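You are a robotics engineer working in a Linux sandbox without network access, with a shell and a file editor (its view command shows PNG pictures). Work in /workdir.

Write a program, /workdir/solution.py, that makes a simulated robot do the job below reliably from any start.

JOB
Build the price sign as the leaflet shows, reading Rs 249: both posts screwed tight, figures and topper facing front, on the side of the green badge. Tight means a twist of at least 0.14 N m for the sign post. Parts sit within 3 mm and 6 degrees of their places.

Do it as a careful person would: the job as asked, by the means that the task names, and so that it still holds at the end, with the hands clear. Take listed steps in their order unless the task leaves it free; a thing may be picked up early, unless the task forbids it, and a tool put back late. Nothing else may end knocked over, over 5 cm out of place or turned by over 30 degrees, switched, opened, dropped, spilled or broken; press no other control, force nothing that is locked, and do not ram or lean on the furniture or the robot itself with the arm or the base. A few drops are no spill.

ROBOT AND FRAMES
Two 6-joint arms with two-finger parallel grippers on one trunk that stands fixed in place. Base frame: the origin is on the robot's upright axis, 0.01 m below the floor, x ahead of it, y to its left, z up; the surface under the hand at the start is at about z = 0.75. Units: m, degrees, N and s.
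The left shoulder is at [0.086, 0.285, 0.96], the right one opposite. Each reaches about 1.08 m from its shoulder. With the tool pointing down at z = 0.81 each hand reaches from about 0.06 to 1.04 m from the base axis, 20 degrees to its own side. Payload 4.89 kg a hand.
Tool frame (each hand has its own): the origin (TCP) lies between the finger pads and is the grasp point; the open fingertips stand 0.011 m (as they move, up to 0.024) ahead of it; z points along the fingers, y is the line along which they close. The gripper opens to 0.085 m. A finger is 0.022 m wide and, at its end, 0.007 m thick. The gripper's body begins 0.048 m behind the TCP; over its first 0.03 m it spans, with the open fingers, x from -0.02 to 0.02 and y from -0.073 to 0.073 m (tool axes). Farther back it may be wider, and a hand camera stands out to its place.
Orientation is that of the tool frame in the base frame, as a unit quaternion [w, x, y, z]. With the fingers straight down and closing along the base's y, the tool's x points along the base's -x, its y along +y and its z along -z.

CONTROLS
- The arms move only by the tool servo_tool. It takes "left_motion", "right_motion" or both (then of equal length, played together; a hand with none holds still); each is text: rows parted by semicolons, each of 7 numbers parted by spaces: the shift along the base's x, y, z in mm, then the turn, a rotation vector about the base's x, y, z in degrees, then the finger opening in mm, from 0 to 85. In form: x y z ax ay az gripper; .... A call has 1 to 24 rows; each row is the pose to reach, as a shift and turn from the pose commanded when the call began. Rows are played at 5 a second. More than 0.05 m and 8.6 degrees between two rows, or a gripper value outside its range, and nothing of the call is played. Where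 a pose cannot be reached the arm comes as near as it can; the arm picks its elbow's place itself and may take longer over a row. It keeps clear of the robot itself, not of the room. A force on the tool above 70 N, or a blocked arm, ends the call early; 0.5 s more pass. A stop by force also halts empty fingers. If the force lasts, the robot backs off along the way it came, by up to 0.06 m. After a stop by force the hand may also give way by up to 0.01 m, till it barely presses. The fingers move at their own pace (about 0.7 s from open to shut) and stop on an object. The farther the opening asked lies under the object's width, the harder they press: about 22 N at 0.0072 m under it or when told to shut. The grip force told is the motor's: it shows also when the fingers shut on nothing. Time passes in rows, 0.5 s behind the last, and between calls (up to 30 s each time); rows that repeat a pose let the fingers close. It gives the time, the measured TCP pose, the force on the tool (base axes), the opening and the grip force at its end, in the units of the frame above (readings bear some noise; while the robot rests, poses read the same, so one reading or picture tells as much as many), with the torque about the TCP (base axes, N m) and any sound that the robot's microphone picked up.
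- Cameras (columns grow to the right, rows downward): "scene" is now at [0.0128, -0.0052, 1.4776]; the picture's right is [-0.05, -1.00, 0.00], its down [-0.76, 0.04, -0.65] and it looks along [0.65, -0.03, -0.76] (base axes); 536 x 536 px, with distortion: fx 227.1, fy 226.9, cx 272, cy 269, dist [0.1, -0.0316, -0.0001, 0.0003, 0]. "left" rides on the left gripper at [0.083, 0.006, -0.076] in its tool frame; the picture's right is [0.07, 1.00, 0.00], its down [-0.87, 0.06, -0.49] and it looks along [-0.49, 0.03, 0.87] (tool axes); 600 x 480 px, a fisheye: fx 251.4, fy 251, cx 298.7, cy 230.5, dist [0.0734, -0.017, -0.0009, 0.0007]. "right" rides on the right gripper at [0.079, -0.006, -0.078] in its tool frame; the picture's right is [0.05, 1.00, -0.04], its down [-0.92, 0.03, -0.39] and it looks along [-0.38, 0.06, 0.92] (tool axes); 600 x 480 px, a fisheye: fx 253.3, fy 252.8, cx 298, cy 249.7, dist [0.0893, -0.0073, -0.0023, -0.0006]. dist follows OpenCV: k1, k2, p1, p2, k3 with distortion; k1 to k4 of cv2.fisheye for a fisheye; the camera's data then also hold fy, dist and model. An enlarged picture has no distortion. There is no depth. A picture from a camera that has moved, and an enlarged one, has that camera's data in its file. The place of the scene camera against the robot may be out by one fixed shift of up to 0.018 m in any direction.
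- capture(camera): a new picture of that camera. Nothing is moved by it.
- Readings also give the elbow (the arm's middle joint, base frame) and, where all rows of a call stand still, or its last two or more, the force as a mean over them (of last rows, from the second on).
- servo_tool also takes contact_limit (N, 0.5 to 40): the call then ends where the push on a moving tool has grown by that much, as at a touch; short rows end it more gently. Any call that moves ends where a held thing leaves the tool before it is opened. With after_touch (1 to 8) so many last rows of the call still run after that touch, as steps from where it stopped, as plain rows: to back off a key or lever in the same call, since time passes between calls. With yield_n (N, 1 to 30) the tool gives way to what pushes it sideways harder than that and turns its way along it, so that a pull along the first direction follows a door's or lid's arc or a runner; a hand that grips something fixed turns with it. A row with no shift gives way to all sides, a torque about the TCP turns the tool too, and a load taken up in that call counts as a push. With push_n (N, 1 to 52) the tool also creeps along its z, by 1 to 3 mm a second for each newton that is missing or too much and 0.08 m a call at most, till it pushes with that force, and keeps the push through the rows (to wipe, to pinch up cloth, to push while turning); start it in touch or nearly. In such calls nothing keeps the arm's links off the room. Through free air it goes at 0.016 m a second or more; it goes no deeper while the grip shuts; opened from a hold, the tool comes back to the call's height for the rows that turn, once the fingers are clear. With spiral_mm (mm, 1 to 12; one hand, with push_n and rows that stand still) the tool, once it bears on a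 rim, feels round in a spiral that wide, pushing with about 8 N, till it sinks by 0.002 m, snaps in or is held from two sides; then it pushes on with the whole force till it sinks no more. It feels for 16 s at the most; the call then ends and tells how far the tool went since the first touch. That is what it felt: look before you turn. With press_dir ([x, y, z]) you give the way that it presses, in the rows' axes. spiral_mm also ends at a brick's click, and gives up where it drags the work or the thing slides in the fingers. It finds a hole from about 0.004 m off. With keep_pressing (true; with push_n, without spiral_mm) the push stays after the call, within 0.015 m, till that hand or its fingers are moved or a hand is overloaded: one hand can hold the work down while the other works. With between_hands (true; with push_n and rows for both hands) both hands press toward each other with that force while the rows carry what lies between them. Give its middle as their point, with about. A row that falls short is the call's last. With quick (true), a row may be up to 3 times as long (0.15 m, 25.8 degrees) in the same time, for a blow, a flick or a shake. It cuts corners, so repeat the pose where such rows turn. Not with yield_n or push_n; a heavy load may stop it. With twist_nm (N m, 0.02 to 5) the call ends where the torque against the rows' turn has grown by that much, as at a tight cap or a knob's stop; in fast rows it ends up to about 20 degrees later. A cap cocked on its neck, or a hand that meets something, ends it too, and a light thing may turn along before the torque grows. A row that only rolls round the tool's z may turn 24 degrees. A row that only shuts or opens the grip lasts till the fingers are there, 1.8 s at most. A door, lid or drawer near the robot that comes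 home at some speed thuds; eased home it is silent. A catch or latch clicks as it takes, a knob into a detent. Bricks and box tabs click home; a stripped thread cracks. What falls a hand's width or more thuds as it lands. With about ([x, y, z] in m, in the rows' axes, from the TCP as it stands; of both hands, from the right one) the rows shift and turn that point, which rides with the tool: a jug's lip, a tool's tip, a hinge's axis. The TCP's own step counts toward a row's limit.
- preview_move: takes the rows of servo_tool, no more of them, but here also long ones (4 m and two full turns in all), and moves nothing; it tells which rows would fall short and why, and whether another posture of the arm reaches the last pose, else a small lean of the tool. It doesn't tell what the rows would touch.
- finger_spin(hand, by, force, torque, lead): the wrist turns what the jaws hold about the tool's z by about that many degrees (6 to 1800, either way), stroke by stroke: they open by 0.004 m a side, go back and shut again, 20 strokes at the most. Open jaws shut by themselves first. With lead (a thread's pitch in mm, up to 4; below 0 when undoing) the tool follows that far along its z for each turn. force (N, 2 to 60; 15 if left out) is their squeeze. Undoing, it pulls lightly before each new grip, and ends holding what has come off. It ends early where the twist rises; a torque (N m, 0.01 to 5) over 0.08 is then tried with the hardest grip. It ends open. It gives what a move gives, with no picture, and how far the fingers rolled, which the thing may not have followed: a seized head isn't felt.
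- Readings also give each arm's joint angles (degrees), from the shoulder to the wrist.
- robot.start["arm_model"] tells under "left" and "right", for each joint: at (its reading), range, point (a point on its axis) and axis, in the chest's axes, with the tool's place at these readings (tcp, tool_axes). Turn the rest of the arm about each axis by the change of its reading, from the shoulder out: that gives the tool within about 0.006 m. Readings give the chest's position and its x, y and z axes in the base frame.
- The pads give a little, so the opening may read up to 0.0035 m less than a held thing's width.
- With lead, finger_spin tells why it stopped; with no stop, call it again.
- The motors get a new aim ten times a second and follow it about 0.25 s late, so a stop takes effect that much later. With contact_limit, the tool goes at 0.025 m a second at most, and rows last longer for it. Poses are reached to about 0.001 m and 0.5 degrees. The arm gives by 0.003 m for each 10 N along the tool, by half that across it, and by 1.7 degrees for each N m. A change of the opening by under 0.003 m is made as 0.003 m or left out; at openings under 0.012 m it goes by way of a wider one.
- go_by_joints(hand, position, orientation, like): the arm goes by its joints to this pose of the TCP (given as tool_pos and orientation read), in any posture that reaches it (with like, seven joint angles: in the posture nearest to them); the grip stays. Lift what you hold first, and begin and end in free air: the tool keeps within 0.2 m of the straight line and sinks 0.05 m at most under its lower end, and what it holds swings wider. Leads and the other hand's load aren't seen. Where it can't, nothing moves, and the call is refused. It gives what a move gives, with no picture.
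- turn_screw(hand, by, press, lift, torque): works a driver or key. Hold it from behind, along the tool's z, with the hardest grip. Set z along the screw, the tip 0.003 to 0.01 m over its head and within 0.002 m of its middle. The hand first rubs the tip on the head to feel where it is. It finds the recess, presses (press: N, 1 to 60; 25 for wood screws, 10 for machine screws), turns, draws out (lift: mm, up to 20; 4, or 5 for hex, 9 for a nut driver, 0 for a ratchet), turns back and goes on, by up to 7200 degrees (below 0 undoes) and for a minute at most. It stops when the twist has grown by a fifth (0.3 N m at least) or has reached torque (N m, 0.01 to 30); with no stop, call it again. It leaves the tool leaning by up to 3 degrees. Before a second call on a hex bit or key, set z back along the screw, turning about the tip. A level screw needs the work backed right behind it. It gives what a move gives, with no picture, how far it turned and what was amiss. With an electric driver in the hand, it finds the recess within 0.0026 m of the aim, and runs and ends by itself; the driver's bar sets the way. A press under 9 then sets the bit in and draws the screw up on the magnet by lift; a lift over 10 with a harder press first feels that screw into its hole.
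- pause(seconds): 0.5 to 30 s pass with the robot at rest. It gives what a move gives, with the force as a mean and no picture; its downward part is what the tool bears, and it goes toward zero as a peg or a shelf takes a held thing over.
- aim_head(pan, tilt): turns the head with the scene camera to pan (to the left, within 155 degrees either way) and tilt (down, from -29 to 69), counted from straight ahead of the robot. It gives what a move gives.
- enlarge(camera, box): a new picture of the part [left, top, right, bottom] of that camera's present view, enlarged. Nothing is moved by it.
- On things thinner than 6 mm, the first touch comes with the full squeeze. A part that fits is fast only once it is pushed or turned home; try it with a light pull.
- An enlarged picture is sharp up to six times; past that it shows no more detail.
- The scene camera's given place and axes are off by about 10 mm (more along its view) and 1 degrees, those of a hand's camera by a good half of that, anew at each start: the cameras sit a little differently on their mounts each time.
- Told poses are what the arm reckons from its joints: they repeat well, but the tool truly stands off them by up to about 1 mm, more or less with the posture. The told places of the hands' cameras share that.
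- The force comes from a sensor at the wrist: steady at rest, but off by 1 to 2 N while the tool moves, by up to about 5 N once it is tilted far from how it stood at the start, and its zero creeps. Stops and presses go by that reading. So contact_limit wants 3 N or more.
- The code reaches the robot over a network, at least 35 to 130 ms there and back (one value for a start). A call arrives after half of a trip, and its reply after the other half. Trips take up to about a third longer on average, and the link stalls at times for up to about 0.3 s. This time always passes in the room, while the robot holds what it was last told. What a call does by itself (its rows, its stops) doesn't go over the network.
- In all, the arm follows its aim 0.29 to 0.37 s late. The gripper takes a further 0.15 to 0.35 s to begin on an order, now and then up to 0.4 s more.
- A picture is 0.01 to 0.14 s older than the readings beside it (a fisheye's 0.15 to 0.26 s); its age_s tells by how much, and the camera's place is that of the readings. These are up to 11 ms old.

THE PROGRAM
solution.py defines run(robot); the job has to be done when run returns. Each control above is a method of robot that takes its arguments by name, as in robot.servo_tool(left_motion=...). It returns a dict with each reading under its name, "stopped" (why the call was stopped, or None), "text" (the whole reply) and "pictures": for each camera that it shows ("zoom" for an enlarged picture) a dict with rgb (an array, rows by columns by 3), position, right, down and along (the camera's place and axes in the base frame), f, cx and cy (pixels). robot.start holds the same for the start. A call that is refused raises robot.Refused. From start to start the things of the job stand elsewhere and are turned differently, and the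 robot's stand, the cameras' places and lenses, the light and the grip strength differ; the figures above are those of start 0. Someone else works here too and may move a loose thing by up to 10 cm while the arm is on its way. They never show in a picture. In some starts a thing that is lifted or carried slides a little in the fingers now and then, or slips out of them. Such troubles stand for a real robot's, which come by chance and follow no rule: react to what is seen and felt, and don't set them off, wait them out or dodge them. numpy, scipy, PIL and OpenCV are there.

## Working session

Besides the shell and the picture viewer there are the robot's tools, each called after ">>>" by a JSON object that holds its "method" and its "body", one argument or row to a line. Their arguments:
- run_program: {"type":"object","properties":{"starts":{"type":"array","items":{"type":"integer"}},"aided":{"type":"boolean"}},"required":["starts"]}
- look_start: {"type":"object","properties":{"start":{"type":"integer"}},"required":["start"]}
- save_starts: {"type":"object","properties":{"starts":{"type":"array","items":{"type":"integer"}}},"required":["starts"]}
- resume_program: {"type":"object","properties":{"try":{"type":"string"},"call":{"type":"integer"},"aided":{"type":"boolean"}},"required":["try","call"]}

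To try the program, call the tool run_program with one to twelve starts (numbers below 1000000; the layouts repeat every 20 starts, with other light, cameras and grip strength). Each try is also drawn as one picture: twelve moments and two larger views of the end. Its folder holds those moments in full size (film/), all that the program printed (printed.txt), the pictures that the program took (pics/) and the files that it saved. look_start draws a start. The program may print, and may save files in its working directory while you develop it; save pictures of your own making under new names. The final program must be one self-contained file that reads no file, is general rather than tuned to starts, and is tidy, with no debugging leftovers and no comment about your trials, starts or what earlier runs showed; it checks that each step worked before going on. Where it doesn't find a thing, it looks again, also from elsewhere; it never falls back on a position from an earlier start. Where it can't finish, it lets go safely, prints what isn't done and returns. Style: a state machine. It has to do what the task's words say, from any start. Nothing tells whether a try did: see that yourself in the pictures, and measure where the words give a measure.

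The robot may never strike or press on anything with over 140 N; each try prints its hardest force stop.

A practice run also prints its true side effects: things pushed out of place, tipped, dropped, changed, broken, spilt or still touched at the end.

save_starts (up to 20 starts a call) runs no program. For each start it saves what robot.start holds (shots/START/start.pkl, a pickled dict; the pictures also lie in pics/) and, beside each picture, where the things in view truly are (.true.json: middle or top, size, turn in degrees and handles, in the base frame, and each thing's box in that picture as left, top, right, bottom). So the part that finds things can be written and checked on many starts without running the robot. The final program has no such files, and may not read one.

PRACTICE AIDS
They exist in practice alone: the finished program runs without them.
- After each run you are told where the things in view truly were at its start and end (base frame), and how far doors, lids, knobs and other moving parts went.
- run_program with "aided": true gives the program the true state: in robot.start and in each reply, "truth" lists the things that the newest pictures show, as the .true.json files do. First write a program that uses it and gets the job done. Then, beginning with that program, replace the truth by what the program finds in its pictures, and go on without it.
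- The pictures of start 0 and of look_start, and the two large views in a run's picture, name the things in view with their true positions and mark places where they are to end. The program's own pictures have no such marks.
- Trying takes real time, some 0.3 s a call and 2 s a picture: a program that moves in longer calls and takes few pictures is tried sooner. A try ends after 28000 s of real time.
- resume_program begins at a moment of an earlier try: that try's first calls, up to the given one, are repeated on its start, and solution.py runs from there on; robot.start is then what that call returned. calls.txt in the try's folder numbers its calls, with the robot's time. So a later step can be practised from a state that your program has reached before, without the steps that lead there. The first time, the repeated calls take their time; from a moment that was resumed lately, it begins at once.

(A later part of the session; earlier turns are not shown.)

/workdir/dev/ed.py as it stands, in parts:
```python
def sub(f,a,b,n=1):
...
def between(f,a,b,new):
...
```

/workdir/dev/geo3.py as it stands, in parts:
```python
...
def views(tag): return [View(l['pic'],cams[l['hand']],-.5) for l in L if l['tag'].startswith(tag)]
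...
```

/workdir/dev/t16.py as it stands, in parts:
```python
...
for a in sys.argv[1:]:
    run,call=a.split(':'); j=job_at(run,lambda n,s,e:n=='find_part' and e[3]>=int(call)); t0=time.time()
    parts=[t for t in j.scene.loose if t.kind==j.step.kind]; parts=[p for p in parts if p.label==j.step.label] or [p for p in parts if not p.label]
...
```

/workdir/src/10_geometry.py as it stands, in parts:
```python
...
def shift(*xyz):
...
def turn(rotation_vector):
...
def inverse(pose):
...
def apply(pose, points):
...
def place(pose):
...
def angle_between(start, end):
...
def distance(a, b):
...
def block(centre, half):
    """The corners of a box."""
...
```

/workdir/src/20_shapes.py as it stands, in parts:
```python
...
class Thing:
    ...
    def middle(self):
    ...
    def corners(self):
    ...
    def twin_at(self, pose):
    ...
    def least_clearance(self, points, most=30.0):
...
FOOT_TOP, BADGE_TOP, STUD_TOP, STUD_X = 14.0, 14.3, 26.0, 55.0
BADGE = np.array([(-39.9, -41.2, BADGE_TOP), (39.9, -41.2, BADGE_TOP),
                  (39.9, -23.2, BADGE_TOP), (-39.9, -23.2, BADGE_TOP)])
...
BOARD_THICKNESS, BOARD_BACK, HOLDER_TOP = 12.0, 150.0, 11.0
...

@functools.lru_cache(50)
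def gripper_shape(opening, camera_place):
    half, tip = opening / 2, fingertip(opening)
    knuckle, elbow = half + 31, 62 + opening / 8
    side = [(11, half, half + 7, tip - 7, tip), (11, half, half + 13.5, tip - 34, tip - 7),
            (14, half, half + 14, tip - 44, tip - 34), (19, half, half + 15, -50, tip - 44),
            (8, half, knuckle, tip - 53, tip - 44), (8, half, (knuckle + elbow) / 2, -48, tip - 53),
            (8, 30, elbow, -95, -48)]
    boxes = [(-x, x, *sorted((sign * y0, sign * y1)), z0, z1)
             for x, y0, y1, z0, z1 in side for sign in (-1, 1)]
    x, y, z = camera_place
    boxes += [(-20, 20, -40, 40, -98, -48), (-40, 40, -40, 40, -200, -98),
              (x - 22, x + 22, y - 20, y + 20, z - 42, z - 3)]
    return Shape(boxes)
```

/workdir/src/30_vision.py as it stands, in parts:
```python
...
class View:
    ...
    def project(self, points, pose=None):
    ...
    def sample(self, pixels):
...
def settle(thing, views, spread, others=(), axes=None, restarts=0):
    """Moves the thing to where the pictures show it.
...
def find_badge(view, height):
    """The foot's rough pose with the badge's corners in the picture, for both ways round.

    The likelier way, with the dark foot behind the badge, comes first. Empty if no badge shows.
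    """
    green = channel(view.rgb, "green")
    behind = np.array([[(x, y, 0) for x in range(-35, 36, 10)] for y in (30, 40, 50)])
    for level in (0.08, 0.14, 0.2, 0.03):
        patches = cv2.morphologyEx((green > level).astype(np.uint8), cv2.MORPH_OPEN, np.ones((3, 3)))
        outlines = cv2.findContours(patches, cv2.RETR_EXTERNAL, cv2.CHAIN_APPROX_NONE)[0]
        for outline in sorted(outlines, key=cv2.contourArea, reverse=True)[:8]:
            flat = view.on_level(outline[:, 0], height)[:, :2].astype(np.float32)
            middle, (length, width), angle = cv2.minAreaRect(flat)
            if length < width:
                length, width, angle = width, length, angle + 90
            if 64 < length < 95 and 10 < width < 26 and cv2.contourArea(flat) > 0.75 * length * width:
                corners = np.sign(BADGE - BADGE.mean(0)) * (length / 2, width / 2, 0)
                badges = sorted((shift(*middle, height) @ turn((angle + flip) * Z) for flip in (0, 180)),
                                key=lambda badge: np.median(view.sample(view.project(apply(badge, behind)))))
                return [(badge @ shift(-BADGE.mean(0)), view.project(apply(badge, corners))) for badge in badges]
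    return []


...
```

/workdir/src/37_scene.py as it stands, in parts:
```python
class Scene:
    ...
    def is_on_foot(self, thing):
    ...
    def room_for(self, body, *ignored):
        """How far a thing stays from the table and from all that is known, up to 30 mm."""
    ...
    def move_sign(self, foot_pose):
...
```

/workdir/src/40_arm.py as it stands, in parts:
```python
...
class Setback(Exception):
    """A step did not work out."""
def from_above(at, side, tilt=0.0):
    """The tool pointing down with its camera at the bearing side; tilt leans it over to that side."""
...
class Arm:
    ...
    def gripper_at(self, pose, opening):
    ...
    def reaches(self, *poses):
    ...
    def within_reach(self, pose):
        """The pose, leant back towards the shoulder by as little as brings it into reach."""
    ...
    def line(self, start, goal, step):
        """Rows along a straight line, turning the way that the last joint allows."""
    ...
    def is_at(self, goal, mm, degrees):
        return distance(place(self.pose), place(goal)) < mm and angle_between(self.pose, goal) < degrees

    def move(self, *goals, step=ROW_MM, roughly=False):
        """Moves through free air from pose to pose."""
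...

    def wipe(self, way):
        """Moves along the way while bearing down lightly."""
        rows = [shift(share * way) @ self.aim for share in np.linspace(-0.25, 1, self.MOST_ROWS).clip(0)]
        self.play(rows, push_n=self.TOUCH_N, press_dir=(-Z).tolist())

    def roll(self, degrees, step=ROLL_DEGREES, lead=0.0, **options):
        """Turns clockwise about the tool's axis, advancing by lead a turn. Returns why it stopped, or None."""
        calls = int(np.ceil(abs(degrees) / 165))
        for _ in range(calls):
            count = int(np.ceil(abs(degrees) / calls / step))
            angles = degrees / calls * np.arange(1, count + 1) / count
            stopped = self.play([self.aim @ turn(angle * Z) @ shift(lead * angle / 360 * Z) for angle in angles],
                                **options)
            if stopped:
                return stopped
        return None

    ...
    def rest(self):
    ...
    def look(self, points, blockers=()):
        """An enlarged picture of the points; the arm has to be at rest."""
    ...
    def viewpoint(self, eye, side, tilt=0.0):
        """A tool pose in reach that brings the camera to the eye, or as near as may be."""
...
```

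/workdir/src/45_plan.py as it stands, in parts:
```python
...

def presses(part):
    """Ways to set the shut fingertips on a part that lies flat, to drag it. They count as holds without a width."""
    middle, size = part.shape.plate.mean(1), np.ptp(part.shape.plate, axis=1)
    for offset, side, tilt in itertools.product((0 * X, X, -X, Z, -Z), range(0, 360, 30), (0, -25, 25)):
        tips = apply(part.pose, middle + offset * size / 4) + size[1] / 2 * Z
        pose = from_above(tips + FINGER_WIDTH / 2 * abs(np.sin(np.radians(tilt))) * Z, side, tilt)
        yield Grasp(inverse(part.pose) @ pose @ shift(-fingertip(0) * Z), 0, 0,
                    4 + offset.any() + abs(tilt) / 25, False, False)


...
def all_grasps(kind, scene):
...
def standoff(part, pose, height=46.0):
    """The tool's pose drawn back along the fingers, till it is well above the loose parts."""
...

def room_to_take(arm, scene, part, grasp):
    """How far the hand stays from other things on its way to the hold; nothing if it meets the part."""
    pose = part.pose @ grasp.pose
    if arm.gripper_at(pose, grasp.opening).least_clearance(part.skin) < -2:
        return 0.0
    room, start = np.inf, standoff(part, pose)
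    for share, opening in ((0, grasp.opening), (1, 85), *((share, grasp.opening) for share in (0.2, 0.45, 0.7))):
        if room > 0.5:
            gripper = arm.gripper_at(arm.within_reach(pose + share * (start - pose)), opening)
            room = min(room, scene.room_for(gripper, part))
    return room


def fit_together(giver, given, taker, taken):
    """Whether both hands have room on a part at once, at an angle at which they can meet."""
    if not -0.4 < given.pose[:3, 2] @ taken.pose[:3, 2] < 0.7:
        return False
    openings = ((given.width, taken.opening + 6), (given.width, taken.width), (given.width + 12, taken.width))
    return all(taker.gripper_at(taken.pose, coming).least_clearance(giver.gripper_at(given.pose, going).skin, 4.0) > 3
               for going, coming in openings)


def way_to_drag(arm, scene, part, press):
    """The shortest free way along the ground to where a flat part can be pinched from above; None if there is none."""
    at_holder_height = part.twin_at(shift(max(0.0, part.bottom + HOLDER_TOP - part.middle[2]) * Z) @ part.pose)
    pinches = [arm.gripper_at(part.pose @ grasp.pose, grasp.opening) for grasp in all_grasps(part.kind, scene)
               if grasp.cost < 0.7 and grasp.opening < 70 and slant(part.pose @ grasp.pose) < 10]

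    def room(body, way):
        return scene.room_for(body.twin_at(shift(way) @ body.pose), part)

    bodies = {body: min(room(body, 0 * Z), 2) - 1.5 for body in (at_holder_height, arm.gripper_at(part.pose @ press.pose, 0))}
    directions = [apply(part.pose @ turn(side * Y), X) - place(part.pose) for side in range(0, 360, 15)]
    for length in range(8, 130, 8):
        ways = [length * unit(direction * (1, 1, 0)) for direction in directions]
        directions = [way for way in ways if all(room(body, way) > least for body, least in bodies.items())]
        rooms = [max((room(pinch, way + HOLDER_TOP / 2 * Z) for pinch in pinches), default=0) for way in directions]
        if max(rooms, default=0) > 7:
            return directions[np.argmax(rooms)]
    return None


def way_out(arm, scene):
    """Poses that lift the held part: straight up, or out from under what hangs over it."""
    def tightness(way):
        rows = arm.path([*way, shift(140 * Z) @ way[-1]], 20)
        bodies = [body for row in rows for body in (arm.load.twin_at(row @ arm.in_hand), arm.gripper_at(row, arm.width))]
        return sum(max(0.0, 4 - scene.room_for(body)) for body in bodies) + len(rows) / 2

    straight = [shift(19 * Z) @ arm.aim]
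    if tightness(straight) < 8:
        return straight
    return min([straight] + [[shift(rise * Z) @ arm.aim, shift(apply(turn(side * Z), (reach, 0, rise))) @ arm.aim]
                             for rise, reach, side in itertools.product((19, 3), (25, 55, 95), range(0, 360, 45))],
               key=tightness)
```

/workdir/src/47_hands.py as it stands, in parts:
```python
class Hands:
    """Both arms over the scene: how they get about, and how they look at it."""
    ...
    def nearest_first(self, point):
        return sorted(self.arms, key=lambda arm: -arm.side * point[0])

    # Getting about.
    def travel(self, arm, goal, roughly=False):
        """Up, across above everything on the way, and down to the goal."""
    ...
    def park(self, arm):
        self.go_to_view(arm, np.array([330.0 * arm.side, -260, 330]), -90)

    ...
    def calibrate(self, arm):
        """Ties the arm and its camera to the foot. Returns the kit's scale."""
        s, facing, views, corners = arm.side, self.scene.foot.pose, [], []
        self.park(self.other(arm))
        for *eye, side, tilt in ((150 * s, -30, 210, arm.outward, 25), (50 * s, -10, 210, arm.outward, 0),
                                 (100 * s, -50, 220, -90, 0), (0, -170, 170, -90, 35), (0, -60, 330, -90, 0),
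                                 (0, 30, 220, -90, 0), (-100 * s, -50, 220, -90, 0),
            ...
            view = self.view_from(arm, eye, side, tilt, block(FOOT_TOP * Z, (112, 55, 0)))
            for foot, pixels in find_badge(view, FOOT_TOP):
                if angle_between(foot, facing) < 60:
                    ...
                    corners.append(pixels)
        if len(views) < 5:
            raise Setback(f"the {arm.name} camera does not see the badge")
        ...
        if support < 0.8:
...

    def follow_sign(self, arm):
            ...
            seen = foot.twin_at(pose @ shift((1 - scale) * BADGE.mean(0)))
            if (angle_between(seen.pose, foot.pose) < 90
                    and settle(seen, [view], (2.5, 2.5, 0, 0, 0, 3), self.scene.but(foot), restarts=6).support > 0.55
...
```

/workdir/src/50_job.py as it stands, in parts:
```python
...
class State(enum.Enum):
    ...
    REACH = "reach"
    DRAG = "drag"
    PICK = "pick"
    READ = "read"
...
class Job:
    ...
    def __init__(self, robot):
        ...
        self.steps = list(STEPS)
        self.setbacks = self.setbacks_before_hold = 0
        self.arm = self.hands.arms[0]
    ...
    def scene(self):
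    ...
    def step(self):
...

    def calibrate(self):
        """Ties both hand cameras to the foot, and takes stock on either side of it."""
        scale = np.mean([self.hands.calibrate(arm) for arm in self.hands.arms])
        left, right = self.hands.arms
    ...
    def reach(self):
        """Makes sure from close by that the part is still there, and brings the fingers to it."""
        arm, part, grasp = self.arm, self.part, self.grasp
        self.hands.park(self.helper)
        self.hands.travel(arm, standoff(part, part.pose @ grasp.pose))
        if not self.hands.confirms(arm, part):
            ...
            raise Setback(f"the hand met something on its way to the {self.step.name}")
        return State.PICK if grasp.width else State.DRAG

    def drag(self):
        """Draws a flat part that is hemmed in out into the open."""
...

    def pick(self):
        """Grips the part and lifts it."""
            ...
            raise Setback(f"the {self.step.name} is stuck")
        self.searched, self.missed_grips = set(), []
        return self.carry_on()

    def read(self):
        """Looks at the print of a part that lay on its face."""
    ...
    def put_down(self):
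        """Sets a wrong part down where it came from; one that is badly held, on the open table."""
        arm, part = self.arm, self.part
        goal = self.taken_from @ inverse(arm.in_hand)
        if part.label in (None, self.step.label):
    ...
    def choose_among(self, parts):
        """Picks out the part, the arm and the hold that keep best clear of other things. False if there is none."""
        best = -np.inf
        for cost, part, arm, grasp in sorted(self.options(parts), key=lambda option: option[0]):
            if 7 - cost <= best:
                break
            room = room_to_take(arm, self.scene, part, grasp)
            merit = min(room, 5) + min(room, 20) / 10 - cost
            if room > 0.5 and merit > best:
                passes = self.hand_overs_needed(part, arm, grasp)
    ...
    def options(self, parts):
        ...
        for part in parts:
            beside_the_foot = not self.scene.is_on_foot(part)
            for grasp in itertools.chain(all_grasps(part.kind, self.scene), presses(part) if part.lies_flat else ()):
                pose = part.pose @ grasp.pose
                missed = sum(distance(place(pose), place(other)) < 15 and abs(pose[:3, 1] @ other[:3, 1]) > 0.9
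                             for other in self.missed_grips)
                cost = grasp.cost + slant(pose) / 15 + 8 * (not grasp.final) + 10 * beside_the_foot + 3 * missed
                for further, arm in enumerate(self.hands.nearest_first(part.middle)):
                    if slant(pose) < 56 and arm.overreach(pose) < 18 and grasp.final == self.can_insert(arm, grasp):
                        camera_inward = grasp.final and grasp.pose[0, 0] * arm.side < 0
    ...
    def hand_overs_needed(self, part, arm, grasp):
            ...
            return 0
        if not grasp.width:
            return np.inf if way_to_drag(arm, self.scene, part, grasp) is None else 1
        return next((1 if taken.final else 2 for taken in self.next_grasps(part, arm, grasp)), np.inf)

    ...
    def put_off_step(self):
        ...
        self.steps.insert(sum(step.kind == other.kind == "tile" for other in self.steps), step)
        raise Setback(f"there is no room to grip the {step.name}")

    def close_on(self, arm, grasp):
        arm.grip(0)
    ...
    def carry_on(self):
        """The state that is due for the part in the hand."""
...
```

View /workdir/view/v.png

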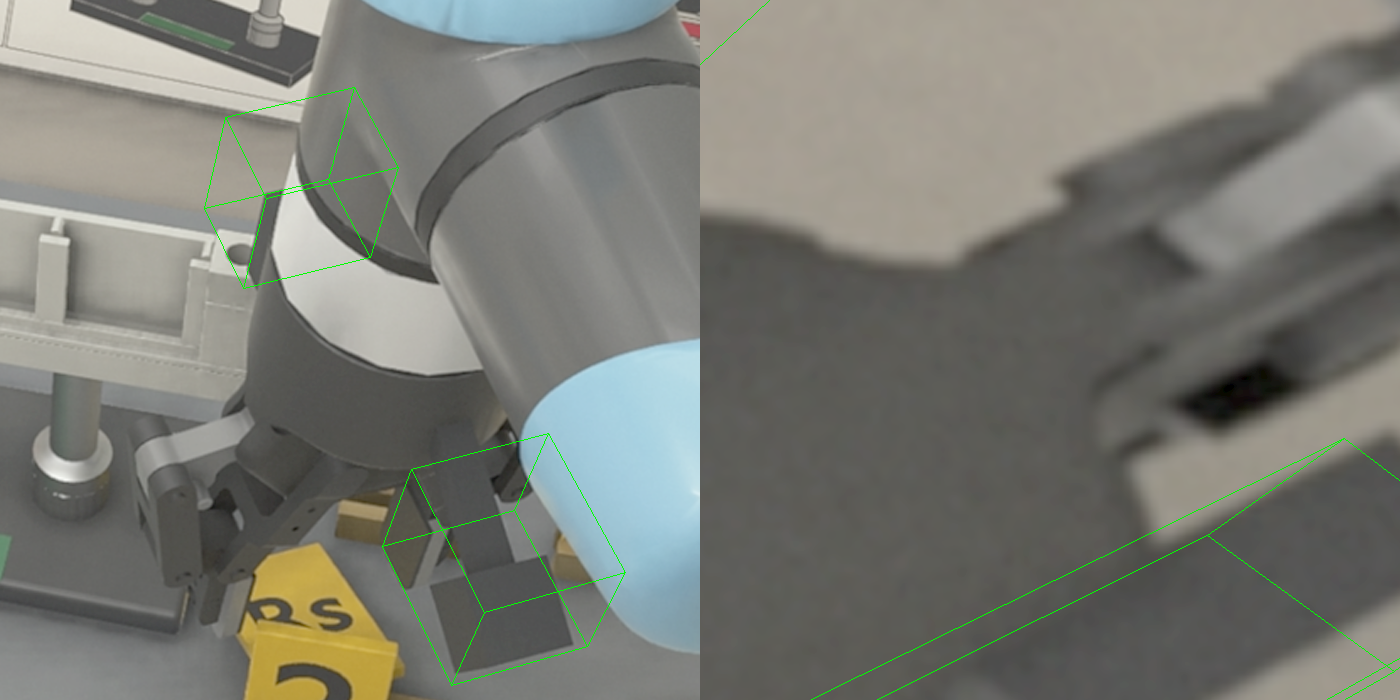

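```bash
cd /workdir && cat dev/build.sh; cat > dev/probe_back.py <<'E'


def run(robot):
    h = Hands(robot); out = []
    for shown, eye_arm in (h.arms, h.arms[::-1]):
        s = shown.side
        eye_arm.move(from_above((500, 450 * s, 1100), 180), roughly=True)
        spot = np.array([520, -100 * s, 1000.])
        for side in (180, -90 * s, 90 * s):
            shown.move(from_above(spot, side), roughly=True)
            eye_arm.move(eye_arm.viewpoint(spot + (0, 330 * s, 120), 90 * s, 60), roughly=True)
            eye_arm.rest()
            v = eye_arm.look(block(spot + 120 * Z, (130, 1, 150)))
            g = shown.pose; u = np.array([1., 0, 0])
            xs, zs = np.meshgrid(np.arange(-120, 120, .5), np.arange(270, -30, -.5))
            P = place(g) + xs[..., None] * u + zs[..., None] * Z
            im = (255 * (v.sample(v.project(P))[:, :, ::-1] / 255) ** .6).astype(np.uint8).copy()
            for a in range(-100, 101, 20): cv2.line(im, (240 + 2 * a, 0), (240 + 2 * a, 600), (0, 255, 0) if a else (0, 0, 255), 1)
            for a in range(0, 261, 20): cv2.line(im, (0, 540 - 2 * a), (480, 540 - 2 * a), (0, 255, 0) if a % 100 else (0, 0, 255), 1)
            out.append(im)
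        eye_arm.move(from_above((500, 450 * s, 1100), 180), roughly=True)
    cv2.imwrite('sides.png', np.vstack([np.hstack(out[:3]), np.hstack(out[3:])]))
E
dev/build.sh dev/probe_back.py
```

```text
#!/bin/sh
# dev/build.sh [extra files]: no argument = the final program
cd /workdir && cat src/*.py "$@" > solution.py && python -m py_compile solution.py && rm -rf __pycache__ && wc -l solution.py
2108 solution.py
```

>>> {"method": "run_program", "body": {
  "starts": [0],
  "aided": true
}}

```text
start 0: the program ran to its end; ended at 48 s after 26 calls; force stops 0; side effects: none; picture: runs/023_start0/film.png
truly, at the start (base frame, m): sign frame middle [0.708, 0.295, 0.789], turned -74.0 degrees; rupee tile middle [0.677, -0.086, 0.793], turned -102.0 degrees; two tile middle [0.579, -0.088, 0.793], turned -96.0 degrees; four tile middle [0.554, -0.144, 0.793], turned -91.0 degrees; nine tile middle [0.646, -0.235, 0.793], turned -96.0 degrees; offer topper middle [0.784, 0.253, 0.802], turned 84.0 degrees; sign post middle [0.612, 0.205, 0.801], turned 99.0 degrees; sign post middle [0.605, 0.313, 0.801], turned -53.0 degrees; seven tile middle [0.564, -0.226, 0.793], turned -96.0 degrees; five tile middle [0.653, -0.166, 0.793], turned -96.0 degrees; blue t-shirt middle [0.769, 0.649, 0.777], its own corners (two of the hem, then the upper outer ends) [[0.709, 0.673, 0.751], [0.728, 0.584, 0.751], [0.755, 0.554, 0.751], [0.734, 0.735, 0.751]], the middle of its top edge [0.866, 0.617, 0.751], 20% lying open; sign foot middle [0.658, 0.063, 0.774], turned -96.0 degrees; grey kit board middle [0.677, 0.061, 0.763], turned -96.0 degrees
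truly, at the end (base frame, m): sign frame middle [0.708, 0.295, 0.789], turned -74.0 degrees; rupee tile middle [0.677, -0.086, 0.793], turned -102.0 degrees; two tile middle [0.579, -0.088, 0.793], turned -96.0 degrees; four tile middle [0.554, -0.144, 0.793], turned -91.0 degrees; nine tile middle [0.646, -0.235, 0.793], turned -96.0 degrees; offer topper middle [0.784, 0.253, 0.802], turned 84.0 degrees; sign post middle [0.612, 0.205, 0.801], turned 99.0 degrees; sign post middle [0.605, 0.313, 0.801], turned -53.0 degrees; seven tile middle [0.564, -0.226, 0.793], turned -96.0 degrees; five tile middle [0.653, -0.166, 0.793], turned -96.0 degrees; sign foot middle [0.658, 0.063, 0.774], turned -96.0 degrees; grey kit board middle [0.677, 0.061, 0.763], turned -96.0 degrees
```

View /workdir/runs/023_start0/sides.png

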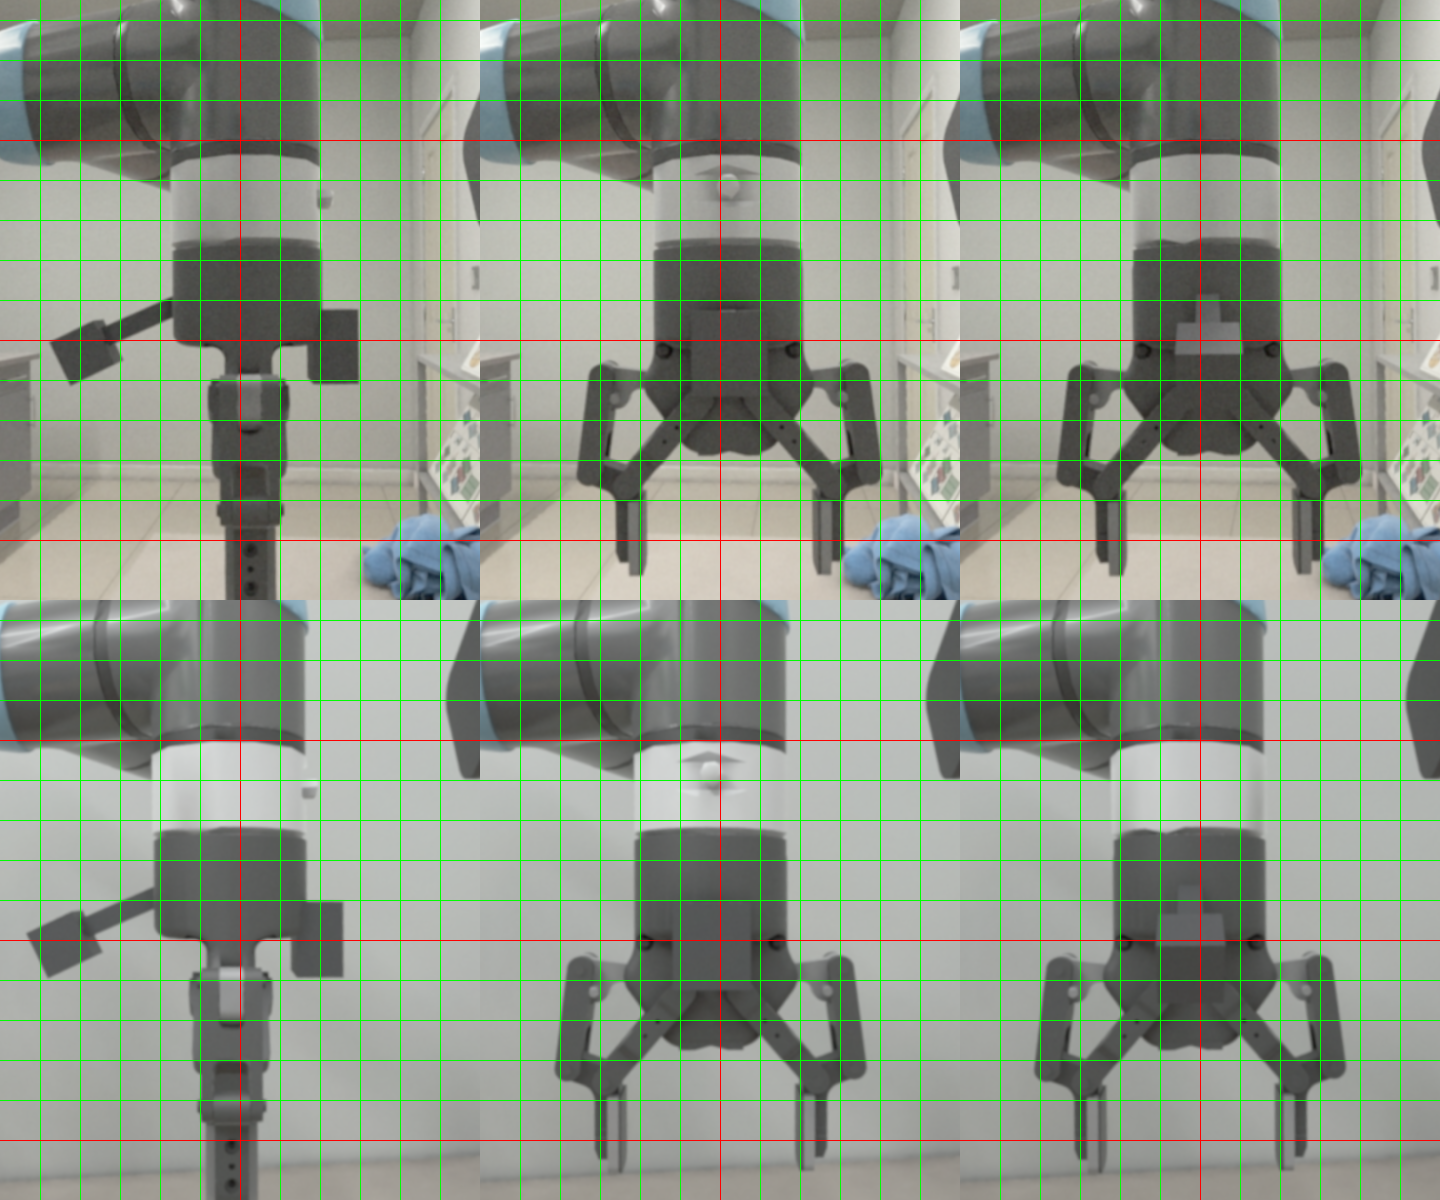

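```bash
cd /workdir && cat dev/ed.py && cat > /tmp/e.py <<'E'
exec(open('/workdir/dev/ed.py').read())
sub('20_shapes','''    boxes += [(-20, 20, -40, 40, -98, -48), (-40, 40, -40, 40, -200, -98),
''','''    boxes += [(-20, 20, -40, 40, -98, -48), (-40, 40, -40, 40, -200, -98), (-56, -30, -17, 17, -117, -80),
''')
E
sed -n 1,104p src/10_geometry.py; cat src/35_search.py
```

```text
def sub(f,a,b,n=1):
    f='/workdir/'+f; s=open(f).read(); assert s.count(a)>=1,(f,a); open(f,'w').write(s.replace(a,b,n))
def between(f,a,b,new):
    f='/workdir/'+f; s=open(f).read(); i=s.index(a); j=s.index(b,i) if b else len(s); open(f,'w').write(s[:i]+new+s[j:])
import enum
import functools
import itertools
from collections import namedtuple

import cv2
import numpy as np
from scipy import ndimage
from scipy.optimize import least_squares
from scipy.spatial.transform import Rotation

# ----------------------------------------------------------------------------
# Poses. Lengths are in mm, angles in degrees, poses are 4 x 4 matrices.
# ----------------------------------------------------------------------------

X, Y, Z = np.eye(3)


def shift(*xyz):
    pose = np.eye(4)
    pose[:3, 3] = np.ravel(xyz)
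    return pose


def turn(rotation_vector):
    pose = np.eye(4)
    pose[:3, :3] = cv2.Rodrigues(np.radians(np.array(rotation_vector, float)))[0]
    return pose


def inverse(pose):
    return np.linalg.inv(pose)


def apply(pose, points):
    return np.asarray(points, float) @ pose[:3, :3].T + pose[:3, 3]


def place(pose):
    return pose[:3, 3].copy()


def unit(vectors):
    return vectors / (np.linalg.norm(vectors, axis=-1, keepdims=True) + 1e-12)


def pose_from(at, z, roughly_x):
    z = unit(np.array(z, float))
    y = unit(np.cross(z, roughly_x))
    pose = shift(at)
    pose[:3, :3] = np.array([np.cross(y, z), y, z]).T
    return pose


def wrap(angle, period=360.0):
    return (angle + period / 2) % period - period / 2


def bearing(vector):
    return float(np.degrees(np.arctan2(vector[1], vector[0])))


def heading(pose):
    return bearing(pose[:3, 0])


def lean(pose):
    """Angle between the pose's z axis and the upright."""
    return float(np.degrees(np.arccos(np.clip(pose[2, 2], -1, 1))))


def slant(tool):
    """Angle by which the fingers are off pointing straight down."""
    return 180 - lean(tool)


def rotation_between(start, end):
    return Rotation.from_matrix(end[:3, :3] @ start[:3, :3].T).as_rotvec(degrees=True)


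def angle_between(start, end):
    return float(np.linalg.norm(rotation_between(start, end)))


def distance(a, b):
    return float(np.linalg.norm(np.asarray(a) - np.asarray(b)))


def nudged(pose, offsets):
    """The pose shifted by offsets[:3] and turned in place by offsets[3:6]."""
    at = place(pose)
    return shift(at + offsets[:3]) @ turn(offsets[3:6]) @ shift(-at) @ pose


def block(centre, half):
    """The corners of a box."""
    return np.add(centre, list(itertools.product(*[(-size, size) for size in half])))


def block_round(points, margin):
    """The corners of an upright box that holds the points with a margin to its sides."""
    return block((points.min(0) + points.max(0)) / 2, np.ptp(points, axis=0) / 2 + (margin, margin, 0))


class Ground:
    """Views of a patch of the work surface. The first three, less the known things, are laid flat at a pixel a mm."""

    def __init__(self, views, centre, half, known):
        self.views, self.corner, self.size = views, np.array(centre[:2]) - half, 2 * half
        self.pictures = [view.rgb.copy() for view in views[:3]]
        self.fields = {}
        self.leave_out(known)

    def leave_out(self, things):
        for view, picture in zip(self.views, self.pictures):
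            picture[view.covered_by(things)] = np.nan
        self.fields = {}

    def laid_flat(self, pictures, height):
        square = self.size * np.array([(0.4, 0.4), (0.6, 0.4), (0.6, 0.6), (0.4, 0.6)], np.float32)
        for view, picture in zip(self.views, pictures):
            pixels = view.project(np.c_[self.corner + square, np.full(4, height)]).astype(np.float32)
            yield cv2.warpPerspective(picture, cv2.getPerspectiveTransform(pixels, square),
                                      (self.size, self.size), borderValue=(np.nan,) * 3)

    def field(self, height):
        """The direction of the edges on which the views agree, as cosine and sine of twice its angle."""
        if height not in self.fields:
            each = []
            for view, flat in zip(self.views, self.laid_flat(self.pictures, height)):
                down, across = np.gradient(flat, axis=(0, 1))
                xx, yy, xy = (np.sum(a * b, 2) for a, b in ((across, across), (down, down), (across, down)))
                each.append(np.array([yy - xx, -2 * xy]) / (xx + yy + (2 + 3 * view.grain) ** 2))
            self.fields[height] = (np.nansum(each, 0) / np.isfinite(each).sum(0).clip(2)).astype(np.float32)
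        return self.fields[height]

    def likely_poses(self, shape, resting, count):
        """The poses at which the shape's outline from above best matches the edges, each after its score."""
        resting = shift(-apply(resting, shape.middle) * (1, 1, 0)) @ resting
        points, along, _ = shape.outline(apply(inverse(resting), 3000 * Z), resting[2, :3])
        some = slice(None, None, len(points) // 60 + 1)
        points, along = apply(resting, points[some]), along[some] @ resting[:3, :3].T
        radius = int(np.linalg.norm(points[:, :2], axis=1).max()) + 2
        heights = 4 * np.round(points[:, 2] / 4)
        fields = {height: np.pad(self.field(height), ((0,), (radius,), (radius,))) for height in set(heights)}
        period = 180 if len(shape.boxes) and lean(resting) < 1 else 360
        best = np.zeros((self.size // 2,) * 2, np.float32)
        headings = np.zeros_like(best)
        for angle in np.arange(0, period, np.degrees(2.5 / radius) if radius > 16 else period):
            spots = np.round(apply(turn(angle * Z), points)).astype(int) + radius
            twice = 2 * (np.arctan2(along[:, 1], along[:, 0]) + np.radians(angle)).astype(np.float32)
            score = np.zeros_like(best)
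            for (x, y, _), height, cosine, sine in zip(spots, heights, np.cos(twice), np.sin(twice)):
                part = fields[height][:, y:y + self.size:2, x:x + self.size:2]
                score += cosine * part[0] + sine * part[1]
            headings[score > best] = angle
            best = np.maximum(best, score)
        best /= len(points)
        peaks = np.argwhere((best == ndimage.maximum_filter(best, 7)) & (best > 0.22))
        return [(best[y, x], shift(*(self.corner + (2 * x, 2 * y)), 0) @ turn(headings[y, x] * Z) @ resting)
                for y, x in sorted(peaks, key=lambda peak: -best[tuple(peak)])[:count]]

    def spots(self, mask, step, height):
        spots = self.corner + step * np.argwhere(mask[::step, ::step])[:, ::-1]
        return np.c_[spots, np.full(len(spots), height)]

    def holders(self):
        """Points on top of the board's wooden pegs, racks and sockets."""
        whole = self.laid_flat([view.rgb for view in self.views[:3]], HOLDER_TOP - 2)
        brown = [np.nan_to_num(channel(flat, "brown"), nan=1) for flat in whole]
        votes = np.array([cv2.morphologyEx(tone, cv2.MORPH_TOPHAT, np.ones((31, 31))) > 0.1 for tone in brown])
        hidden = np.isnan([flat[..., 0] for flat in self.laid_flat(self.pictures, HOLDER_TOP - 2)])
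        wooden = ndimage.binary_opening((votes | hidden).all(0) & (votes & ~hidden).any(0), np.ones((3, 3)))
        pieces = ndimage.label(wooden)[0]
        small = [max(pieces[extent].shape) < 70 for extent in ndimage.find_objects(pieces)]
        return self.spots(np.array([False, *small])[pieces], 2, HOLDER_TOP)

    def board(self):
        """Points just under the top of the board, which is greyer than the table."""
        brown = np.fmin.reduce(channel(np.array(list(self.laid_flat(self.pictures, 0))), "brown"))
        board, table = np.nanpercentile(brown, (5, 90))
        grey = (brown < (board + table) / 2) & (table - board > 0.06)
        return self.spots(ndimage.binary_opening(ndimage.binary_closing(grey), np.ones((7, 7))), 4, -2.5)


def find_leaflet(view):
    """A list with the white leaflet that leans back behind the board, found by its lower edge; empty if there is none."""
    table = np.stack(np.meshgrid(np.arange(-400, 400, 2), BOARD_BACK + np.arange(0, 170, 2), -BOARD_THICKNESS), -1)[:, :, 0]
    light = channel(view.sample(view.project(table)), "light")
    white = ndimage.binary_opening(light > np.percentile(light, (30, 97)).mean(), np.ones((3, 3)))
    edge = table[white.argmax(0), np.arange(table.shape[1])][white.any(0)]
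    if len(edge) < 100:
        return []
    dx, dy, x, y = cv2.fitLine(edge[:, :2].astype(np.float32), cv2.DIST_L1, 0, 0.01, 0.01).ravel()
    pose = shift(x, y, -BOARD_THICKNESS) @ turn(wrap(bearing((dx, dy)), 180) * Z)
    along, off, _ = apply(inverse(pose), edge).T
    along = along[np.abs(off) < 25]
    return [Thing("leaflet", Shape([(along.min(), along.max(), 0, 40, 0, 340)], colour="light"), pose @ turn(-33 * X))]


class Silhouettes:
    """The patches of a plate's colour that no known thing accounts for. They tell its pose, however it fell."""

    def __init__(self, views, shape, known):
        self.views, self.patches, self.bare, self.to_rim = views, [], [], []
        self.middle, self.half = shape.plate.mean(1), np.ptp(shape.plate, axis=1) / 2
        contrast, gap = (0.45, 7) if shape.colour == "light" else (0.6, 3)
        for view in views:
            tone = channel(view.rgb, shape.colour)
            usual, most = np.percentile(tone, (50, 99.9))
            patches = tone > usual + max(0.15, contrast * (most - usual))
            patches = ndimage.binary_fill_holes(ndimage.binary_closing(patches, iterations=gap))
            patches &= ~view.covered_by([thing for thing in known if thing.shape.colour == shape.colour])
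            bare = ~patches & ~view.covered_by([thing for thing in known + view.blockers if thing.kind != "foot"])
            self.patches.append(patches)
            self.bare.append(np.pad(bare[4:-4, 4:-4], 4))
            self.to_rim.append(ndimage.distance_transform_edt(~(patches & ndimage.binary_dilation(self.bare[-1]))))

    @staticmethod
    def pixels(view, points):
        pixels = (view.project(points) + 0.5).clip(0, np.subtract(view.rgb.shape[1::-1], 1)).astype(int)
        return pixels[..., 1], pixels[..., 0]

    def lumps(self, low, high):
        """Groups of points between two corners that show in the colour twice or more, and never as bare ground."""
        points = np.stack(np.meshgrid(*map(np.arange, low, high, (4, 4, 4))), -1)
        votes = 0
        for view, patches, bare in zip(self.views, self.patches, self.bare):
            votes += (patches - 100 * bare)[self.pixels(view, points)]
        groups = ndimage.label(ndimage.binary_dilation(votes > 1))[0][votes > 1]
        sizes = np.bincount(groups)
        return [points[votes > 1][groups == group] for group in np.argsort(-sizes)[:4] if sizes[group] > 40]

    def misfit(self, middles, axes, reach):
        """For plates at many poses, how far their rims are from those of the patches, in shares of the reach."""
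        outward = np.repeat([X, -X, Z, -Z], 8, 0)
        rim = (outward + np.cross(outward, Y) * np.tile(np.linspace(-0.9, 0.9, 8), 4)[:, None]) * self.half
        total = 0.0
        for view, patches, bare, to_rim in zip(self.views, self.patches, self.bare, self.to_rim):
            eyes = (view.eye - middles)[:, None] @ axes
            face = np.sign(eyes[..., 1] * np.sum((rim - eyes) * outward, 2))
            at = self.pixels(view, middles[:, None] + (rim + face[..., None] * self.half * Y) @ axes.swapaxes(1, 2))
            gaps = to_rim[at] * ((middles - view.eye) @ view.pose[:3, 2:3]).clip(100) / view.f / reach
            total += np.minimum(gaps, 0.75 + 0.25 * patches[at] + 0.75 * bare[at]).mean(1)
        return total

    def likely_pose(self, lump, random):
        """The pose in the lump that best matches the patches. Poses are thrown at random and then improved."""
        axes = Rotation.from_quat(random.normal(size=(12000, 4))).as_matrix()
        middles = random.choice(lump, 12000) + np.sum(axes * self.half * random.uniform(-1, 1, (12000, 1, 3)) ** 3, 2)
        for reach, count in ((16, 400), (10, 150), (6, 60), (4, 20), (2.5, 8), (2.5, 1)):
            best = np.argsort(self.misfit(middles, axes, reach))[:count]
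            for _ in range(10):
                jolts = reach * random.normal(size=(10 * count, 6)) * np.tile(np.linspace(0, 0.5, 10), count)[:, None]
                turns = Rotation.from_rotvec(jolts[:, 3:] / self.half[[2, 0, 0]]).as_matrix()
                middles, axes = middles[best].repeat(10, 0) + jolts[:, :3], axes[best].repeat(10, 0) @ turns
                best = 10 * np.arange(count) + self.misfit(middles, axes, reach).reshape(-1, 10).argmin(1)
            middles, axes = middles[best], axes[best]
        return pose_from(middles[0], axes[0, :, 2], axes[0, :, 0]) @ shift(-self.middle)


# The strokes of the tiles' figures, as x and y from the tile's top left corner.
FIGURES = {
    "Rs": [(8, 43, 8, 23, 13, 23, 16, 27, 13, 32, 10, 32, 19, 43), (33, 30, 28, 29, 26, 32, 33, 39, 31, 43, 25, 42)],
    "2": [(12, 18, 16, 15, 21, 14, 27, 17, 29, 24, 26, 32, 13, 50, 31, 50)],
    "4": [(26, 52, 26, 14, 10, 39, 33, 39)],
    "5": [(29, 14, 17, 14, 17, 28, 22, 28, 28, 32, 30, 39, 27, 47, 20, 50, 12, 47)],
    "7": [(11, 14, 30, 14, 15, 51)],
    "9": [(16, 51, 28, 36, 31, 26, 28, 17, 21, 14, 14, 17, 11, 25, 14, 33, 21, 36, 27, 35)],
}


def front_face(thing, views, others, size):
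    """A plate's front laid flat from the view that shows it best, and where it shows; None if none does."""
    (x0, x1), (front, _), (z0, z1) = thing.shape.boxes[0]
    across, down = np.meshgrid(np.linspace(x0, x1, size[0]), np.linspace(z1, z0, size[1]))
    points = apply(thing.pose, np.stack([across, np.full_like(across, front), down], -1))
    best, best_merit = None, 0.0
    for view in views:
        squareness = -thing.pose[:3, 1] @ unit(view.eye - points.mean((0, 1)))
        if squareness > 0.25:
            shown = view.shows(points.reshape(-1, 3), others).reshape(across.shape)
            if shown.mean() > 0.5 and squareness * shown.mean() ** 2 > best_merit:
                best, best_merit = (view.sample(view.project(points)), shown), squareness * shown.mean() ** 2
    return best


def read_front(thing, views, others):
    """How sure it is what a tile's or the topper's front says, and what: "" if blank, None if unclear."""
    face = front_face(thing, views, others, (43, 67) if thing.kind == "tile" else (222, 42))
    if face is None:
        return 0.0, None
    rgb, shown = face
    if thing.kind == "topper":
        green = rgb[8:-8, 20:-20, 1][shown[8:-8, 20:-20]]
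        letters = np.mean(green > 1.5 * np.percentile(green, 30) + 8)
        return (1.0, "offer") if letters > 0.15 else (0.5, "") if letters < 0.05 else (0.0, None)
    light = rgb[..., :2].sum(2)
    ink = 1 - light / cv2.morphologyEx(light, cv2.MORPH_CLOSE, np.ones((15, 15))).clip(1)
    ink, shown = ink[6:51, 4:-4], shown[6:51, 4:-4]
    if np.sum((ink > 0.2)[:32] & shown[:32]) < 0.02 * shown[:32].sum():
        return 0.5, ""
    likeness = {}
    for label, strokes in FIGURES.items():
        figure = cv2.polylines(np.zeros((67, 43), np.uint8), [np.reshape(stroke, (-1, 2)) for stroke in strokes],
                               False, 1, 4 // len(strokes))
        figure = cv2.GaussianBlur(figure.astype(np.float32), (0, 0), 1.2)
        likeness[label] = max(np.corrcoef(ink[shown], figure[6 + y:51 + y, 4 + x:x - 4][shown])[0, 1]
                              for x, y in itertools.product(range(-2, 3), range(-3, 4)))
    second, first = sorted(likeness, key=likeness.get)[-2:]
    return (likeness[first], first) if likeness[first] > max(0.65, likeness[second] + 0.05) else (0.0, None)
```

```bash
cd /workdir && cat > /tmp/e.py <<'E'
exec(open('/workdir/dev/ed.py').read())
G,S,V,P,H,J,A='src/10_geometry.py','src/20_shapes.py','src/30_vision.py','src/45_plan.py','src/47_hands.py','src/50_job.py','src/40_arm.py'
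sub(S,'''(-40, 40, -40, 40, -200, -98),
''','''(-40, 40, -40, 40, -200, -98), (-56, -30, -17, 17, -117, -80),
''')
sub(G,'''def nudged(''','''def is_near(pose, other, mm, degrees):
    return distance(place(pose), place(other)) < mm and angle_between(pose, other) < degrees


def nudged(''')
sub(A,'''return distance(place(self.pose), place(goal)) < mm and angle_between(self.pose, goal) < degrees''','return is_near(self.pose, goal, mm, degrees)')
between(A,'    def wipe(','    def roll(','')
between(V,'''    """The foot's rough pose with the badge''','    green = ','''    """The foot's rough poses that the green patches allow, each with the badge's corners in the picture.

    A patch gives both ways round; the likelier way, with the dark foot behind the badge, comes first.
    """
''')
between(V,'                badges = sorted(','\n\ndef calibrate','''                for badge in sorted((shift(*middle, height) @ turn((angle + flip) * Z) for flip in (0, 180)),
                                    key=lambda badge: np.median(view.sample(view.project(apply(badge, behind))))):
                    yield badge @ shift(-BADGE.mean(0)), view.project(apply(badge, corners))
''')
between(H,'            for foot, pixels in find_badge','        if len(views) < 5','''            seen = [pixels for foot, pixels in find_badge(view, FOOT_TOP) if is_near(foot, facing, 90, 60)]
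            if seen:
                views.append(view)
                corners.append(seen[0])
''')
between(H,'            if (angle_between(seen.pose, foot.pose) < 90','\n    def find_leaflet','''            if (is_near(seen.pose, foot.pose, 130, 90)
                    and settle(seen, [view], (2.5, 2.5, 0, 0, 0, 3), self.scene.but(foot), restarts=6).support > 0.55):
                moved = np.abs(seen.corners - foot.corners).max() > 4
                if moved:
                    self.scene.move_sign(seen.pose)
                return moved
        return False
''')
sub(H,'330.0 * arm.side, -260, 330','400.0 * arm.side, -260, 330')
between(P,'def presses(','@functools.lru_cache','')
between(P,'def way_to_drag(','def way_out(','')
between(P,'def room_to_take(','def fit_together','''def room_to_take(arm, scene, part, grasp, least):
    """How far the hand stays from other things on its way to the hold; least or less if it is not enough."""
    pose = part.pose @ grasp.pose
    if arm.gripper_at(pose, grasp.opening).least_clearance(part.skin) < -2:
        return least
    room, start = np.inf, standoff(part, pose)
    for share, opening in ((0, grasp.opening), (1, 85), *((share, grasp.opening) for share in (0.2, 0.45, 0.7))):
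        if room > least:
            gripper = arm.gripper_at(arm.within_reach(pose + share * (start - pose)), opening)
            room = min(room, scene.room_for(gripper, part))
    return room


''')
sub(J,'    DRAG = "drag"\n','')
between(J,'        return State.PICK if grasp.width','    def pick(','        return State.PICK\n\n')
sub(J,'''room = room_to_take(arm, self.scene, part, grasp)''','room = room_to_take(arm, self.scene, part, grasp, least)')
sub(J,'if room > 0.5 and merit','if room > least and merit')
between(J,'        """Picks out the part, the arm','        for cost, part','''        """Picks out the part, the arm and the hold that keep best clear of other things. False if there is none.

        Each time that there was none, the fingers may come a little closer to them.
        """
        best, least = -np.inf, 0.5 - 1.5 * min(self.times_put_off, 3)
''')
sub(J,'itertools.chain(all_grasps(part.kind, self.scene), presses(part) if part.lies_flat else ())','all_grasps(part.kind, self.scene)')
sub(J,'+ 3 * missed','+ 6 * missed')
sub(J,'''                for further, arm in enumerate(self.hands.nearest_first(part.middle)):
''','''                for further, arm in enumerate(arms):
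''')
sub(J,'''            beside_the_foot = not self.scene.is_on_foot(part)
''','''            beside_the_foot = not self.scene.is_on_foot(part)
            arms = self.hands.nearest_first(part.middle)
''')
sub(H,'''        return sorted(self.arms, key=lambda arm: -arm.side * point[0])
''','''        """The arms that can work at the point without coming near the other one's parking place."""
        arms = [arm for arm in self.arms if arm.side * point[0] > -250]
        return sorted(arms, key=lambda arm: -arm.side * point[0])
''')
between(J,'        if not grasp.width:','        return next((1 if','')
sub(J,'self.setbacks = self.setbacks_before_hold = 0','self.setbacks = self.setbacks_before_hold = self.times_put_off = 0')
sub(J,'self.searched, self.missed_grips = set(), []\n        return self.carry_on()','self.searched, self.missed_grips, self.times_put_off = set(), [], 0\n        return self.carry_on()')
sub(J,'''        raise Setback(f"there is no room''','''        self.times_put_off += 1
        raise Setback(f"there is no room''')
between(J,'        arm, part = self.arm, self.part\n        goal = self.taken_from','        self.hands.park(self.helper)\n        self.hands.travel(arm, shift(50','''        arm, is_wrong = self.arm, self.part.label not in (None, self.step.label)
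        goal = (self.taken_from if is_wrong else self.open_spot()) @ inverse(arm.in_hand)
''')
sub(J,'''    def close_on(''','''    def open_spot(self):
        """The held part's pose on a free stretch of the table that is in reach."""
        arm, part = self.arm, self.part
        spots = [*(place(self.scene.foot.pose)[:2] + (x * arm.side, -190) for x in (0, 130, 260)), part.middle[:2]]
        poses = [shift(*(spot - part.middle[:2]), -BOARD_THICKNESS - part.bottom) @ part.pose for spot in spots]
        return max(poses, key=lambda pose: (arm.reaches(pose @ inverse(arm.in_hand)),
                                            self.scene.room_for(part.twin_at(shift(20 * Z) @ pose))))

    def close_on(''')
E
python /tmp/e.py && sed -i "/_wrap(Arm, 'wipe'/d" dev/trace.py && sed -i 's/room_to_take(j.arm,j.scene,j.part,j.grasp),way_to_drag.*/room_to_take(j.arm,j.scene,j.part,j.grasp,-9))/; s/t0=time.time()$/t0=time.time(); j.times_put_off=int(os.environ.get("PO",0))/' dev/t16.py && dev/build.sh dev/trace.py && PO=1 python dev/t16.py 021_start413:400 && PO=2 python dev/t16.py 021_start413:400 && cat dev/t10.py && python dev/t10.py $(cd runs; ls -d 021_start40[0-8]) 2>&1 | tail -50
```

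```text
2131 solution.py
021_start413:400 left post True 22s
   left [-121.96   -6.22   15.18] slant 40 [24.1 32.1  5.5  0.   0. ] room -1.0
021_start413:400 left post True 22s
   left [-121.96   -6.22   15.18] slant 40 [24.1 32.1  1.2  0.   0. ] room -2.1
# offline: choose_among / plan_hand_over on normal starts
exec(open('/workdir/dev/off.py').read())
def fake_at(arm,pose):
    told=arm.job@pose; q=Rotation.from_matrix(told[:3,:3]).as_quat()
    arm.readings[arm.name+'_tool_pos']=list(told[:3,3]/1000); arm.readings[arm.name+'_orientation']=[q[3],*q[:3]]; arm.commanded=told
def trial(j,tag):
    t0=time.time()
    parts=[t for t in j.scene.loose if t.kind==j.step.kind]
    parts=[p for p in parts if p.label==j.step.label] or [p for p in parts if not p.label]
    ok=j.choose_among(parts); t1=time.time()
    if not ok: print(tag,j.step.name,'NO GRASP',len(parts),'%.1fs'%(t1-t0),flush=True); return False
    arm,part,g=j.arm,j.part,j.grasp; pose=part.pose@g.pose
    s='%s %s %s partlean %.0f side %.0f lean %.0f at %s w%.0f o%.0f c%.1f final %d room %.1f %.1fs'%(tag,j.step.name,arm.name,lean(part.pose),heading(pose),lean(pose),apply(g.pose,fingertip(g.width)*Z).round(),g.width,g.opening,g.cost,g.final,room_to_take(arm,j.scene,part,g),t1-t0)
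    fake_at(arm,pose); arm.readings[arm.name+'_width']=g.width/1000; arm.hold(part); j.scene.loose.remove(part)
    w=way_out(arm,j.scene); t2=time.time()
    if len(w)>1: s+=' wayout %s'%(place(w[1])-place(pose)).round()
    s+=' %.1fs'%(t2-t1)
    for n in range(3):
        if j.can_insert(j.arm,j.grasp): break
        t2=time.time()
        try: p,g2=j.plan_hand_over()
        except Setback as e: s+='\n      FAIL %s %.1fs'%(e,time.time()-t2); break
        part.pose=p@j.arm.in_hand; j.arm.load=None
        s+='\n      hand over at %s lean %.0f/%.0f rolls %.0f/%.0f take %s z %s final %d c%.1f %.1fs'%(place(p).round(),lean(p@turn(180*X)),lean(part.pose@g2.pose@turn(180*X)),j.arm.roll_of(p),j.helper.roll_of(part.pose@g2.pose),apply(g2.pose,fingertip(g2.width)*Z).round(),g2.pose[:3,2].round(1),g2.final,g2.cost,time.time()-t2)
        j.arm=j.helper; j.grasp=g2; fake_at(j.arm,part.pose@g2.pose); j.arm.hold(part)
    j.arm.load=None
    print(s,flush=True); return True
if __name__=='__main__':
  for run in sys.argv[1:]:
    for left in (8,7,6,5,4,3,2,1):
        try: j=job_at(run,lambda n,s,e:n=='pick' and s==left)
        except StopIteration: continue
        trial(j,run)
Traceback (most recent call last):
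  File "/workdir/dev/t10.py", line 33, in <module>
    trial(j,run)
    ~~~~~^^^^^^^
  File "/workdir/dev/t10.py", line 13, in trial
    s='%s %s %s partlean %.0f side %.0f lean %.0f at %s w%.0f o%.0f c%.1f final %d room %.1f %.1fs'%(tag,j.step.name,arm.name,lean(part.pose),heading(pose),lean(pose),apply(g.pose,fingertip(g.width)*Z).round(),g.width,g.opening,g.cost,g.final,room_to_take(arm,j.scene,part,g),t1-t0)
                                                                                                                                                                                                                                                   ~~~~~~~~~~~~^^^^^^^^^^^^^^^^^^^^
TypeError: room_to_take() missing 1 required positional argument: 'least'
```

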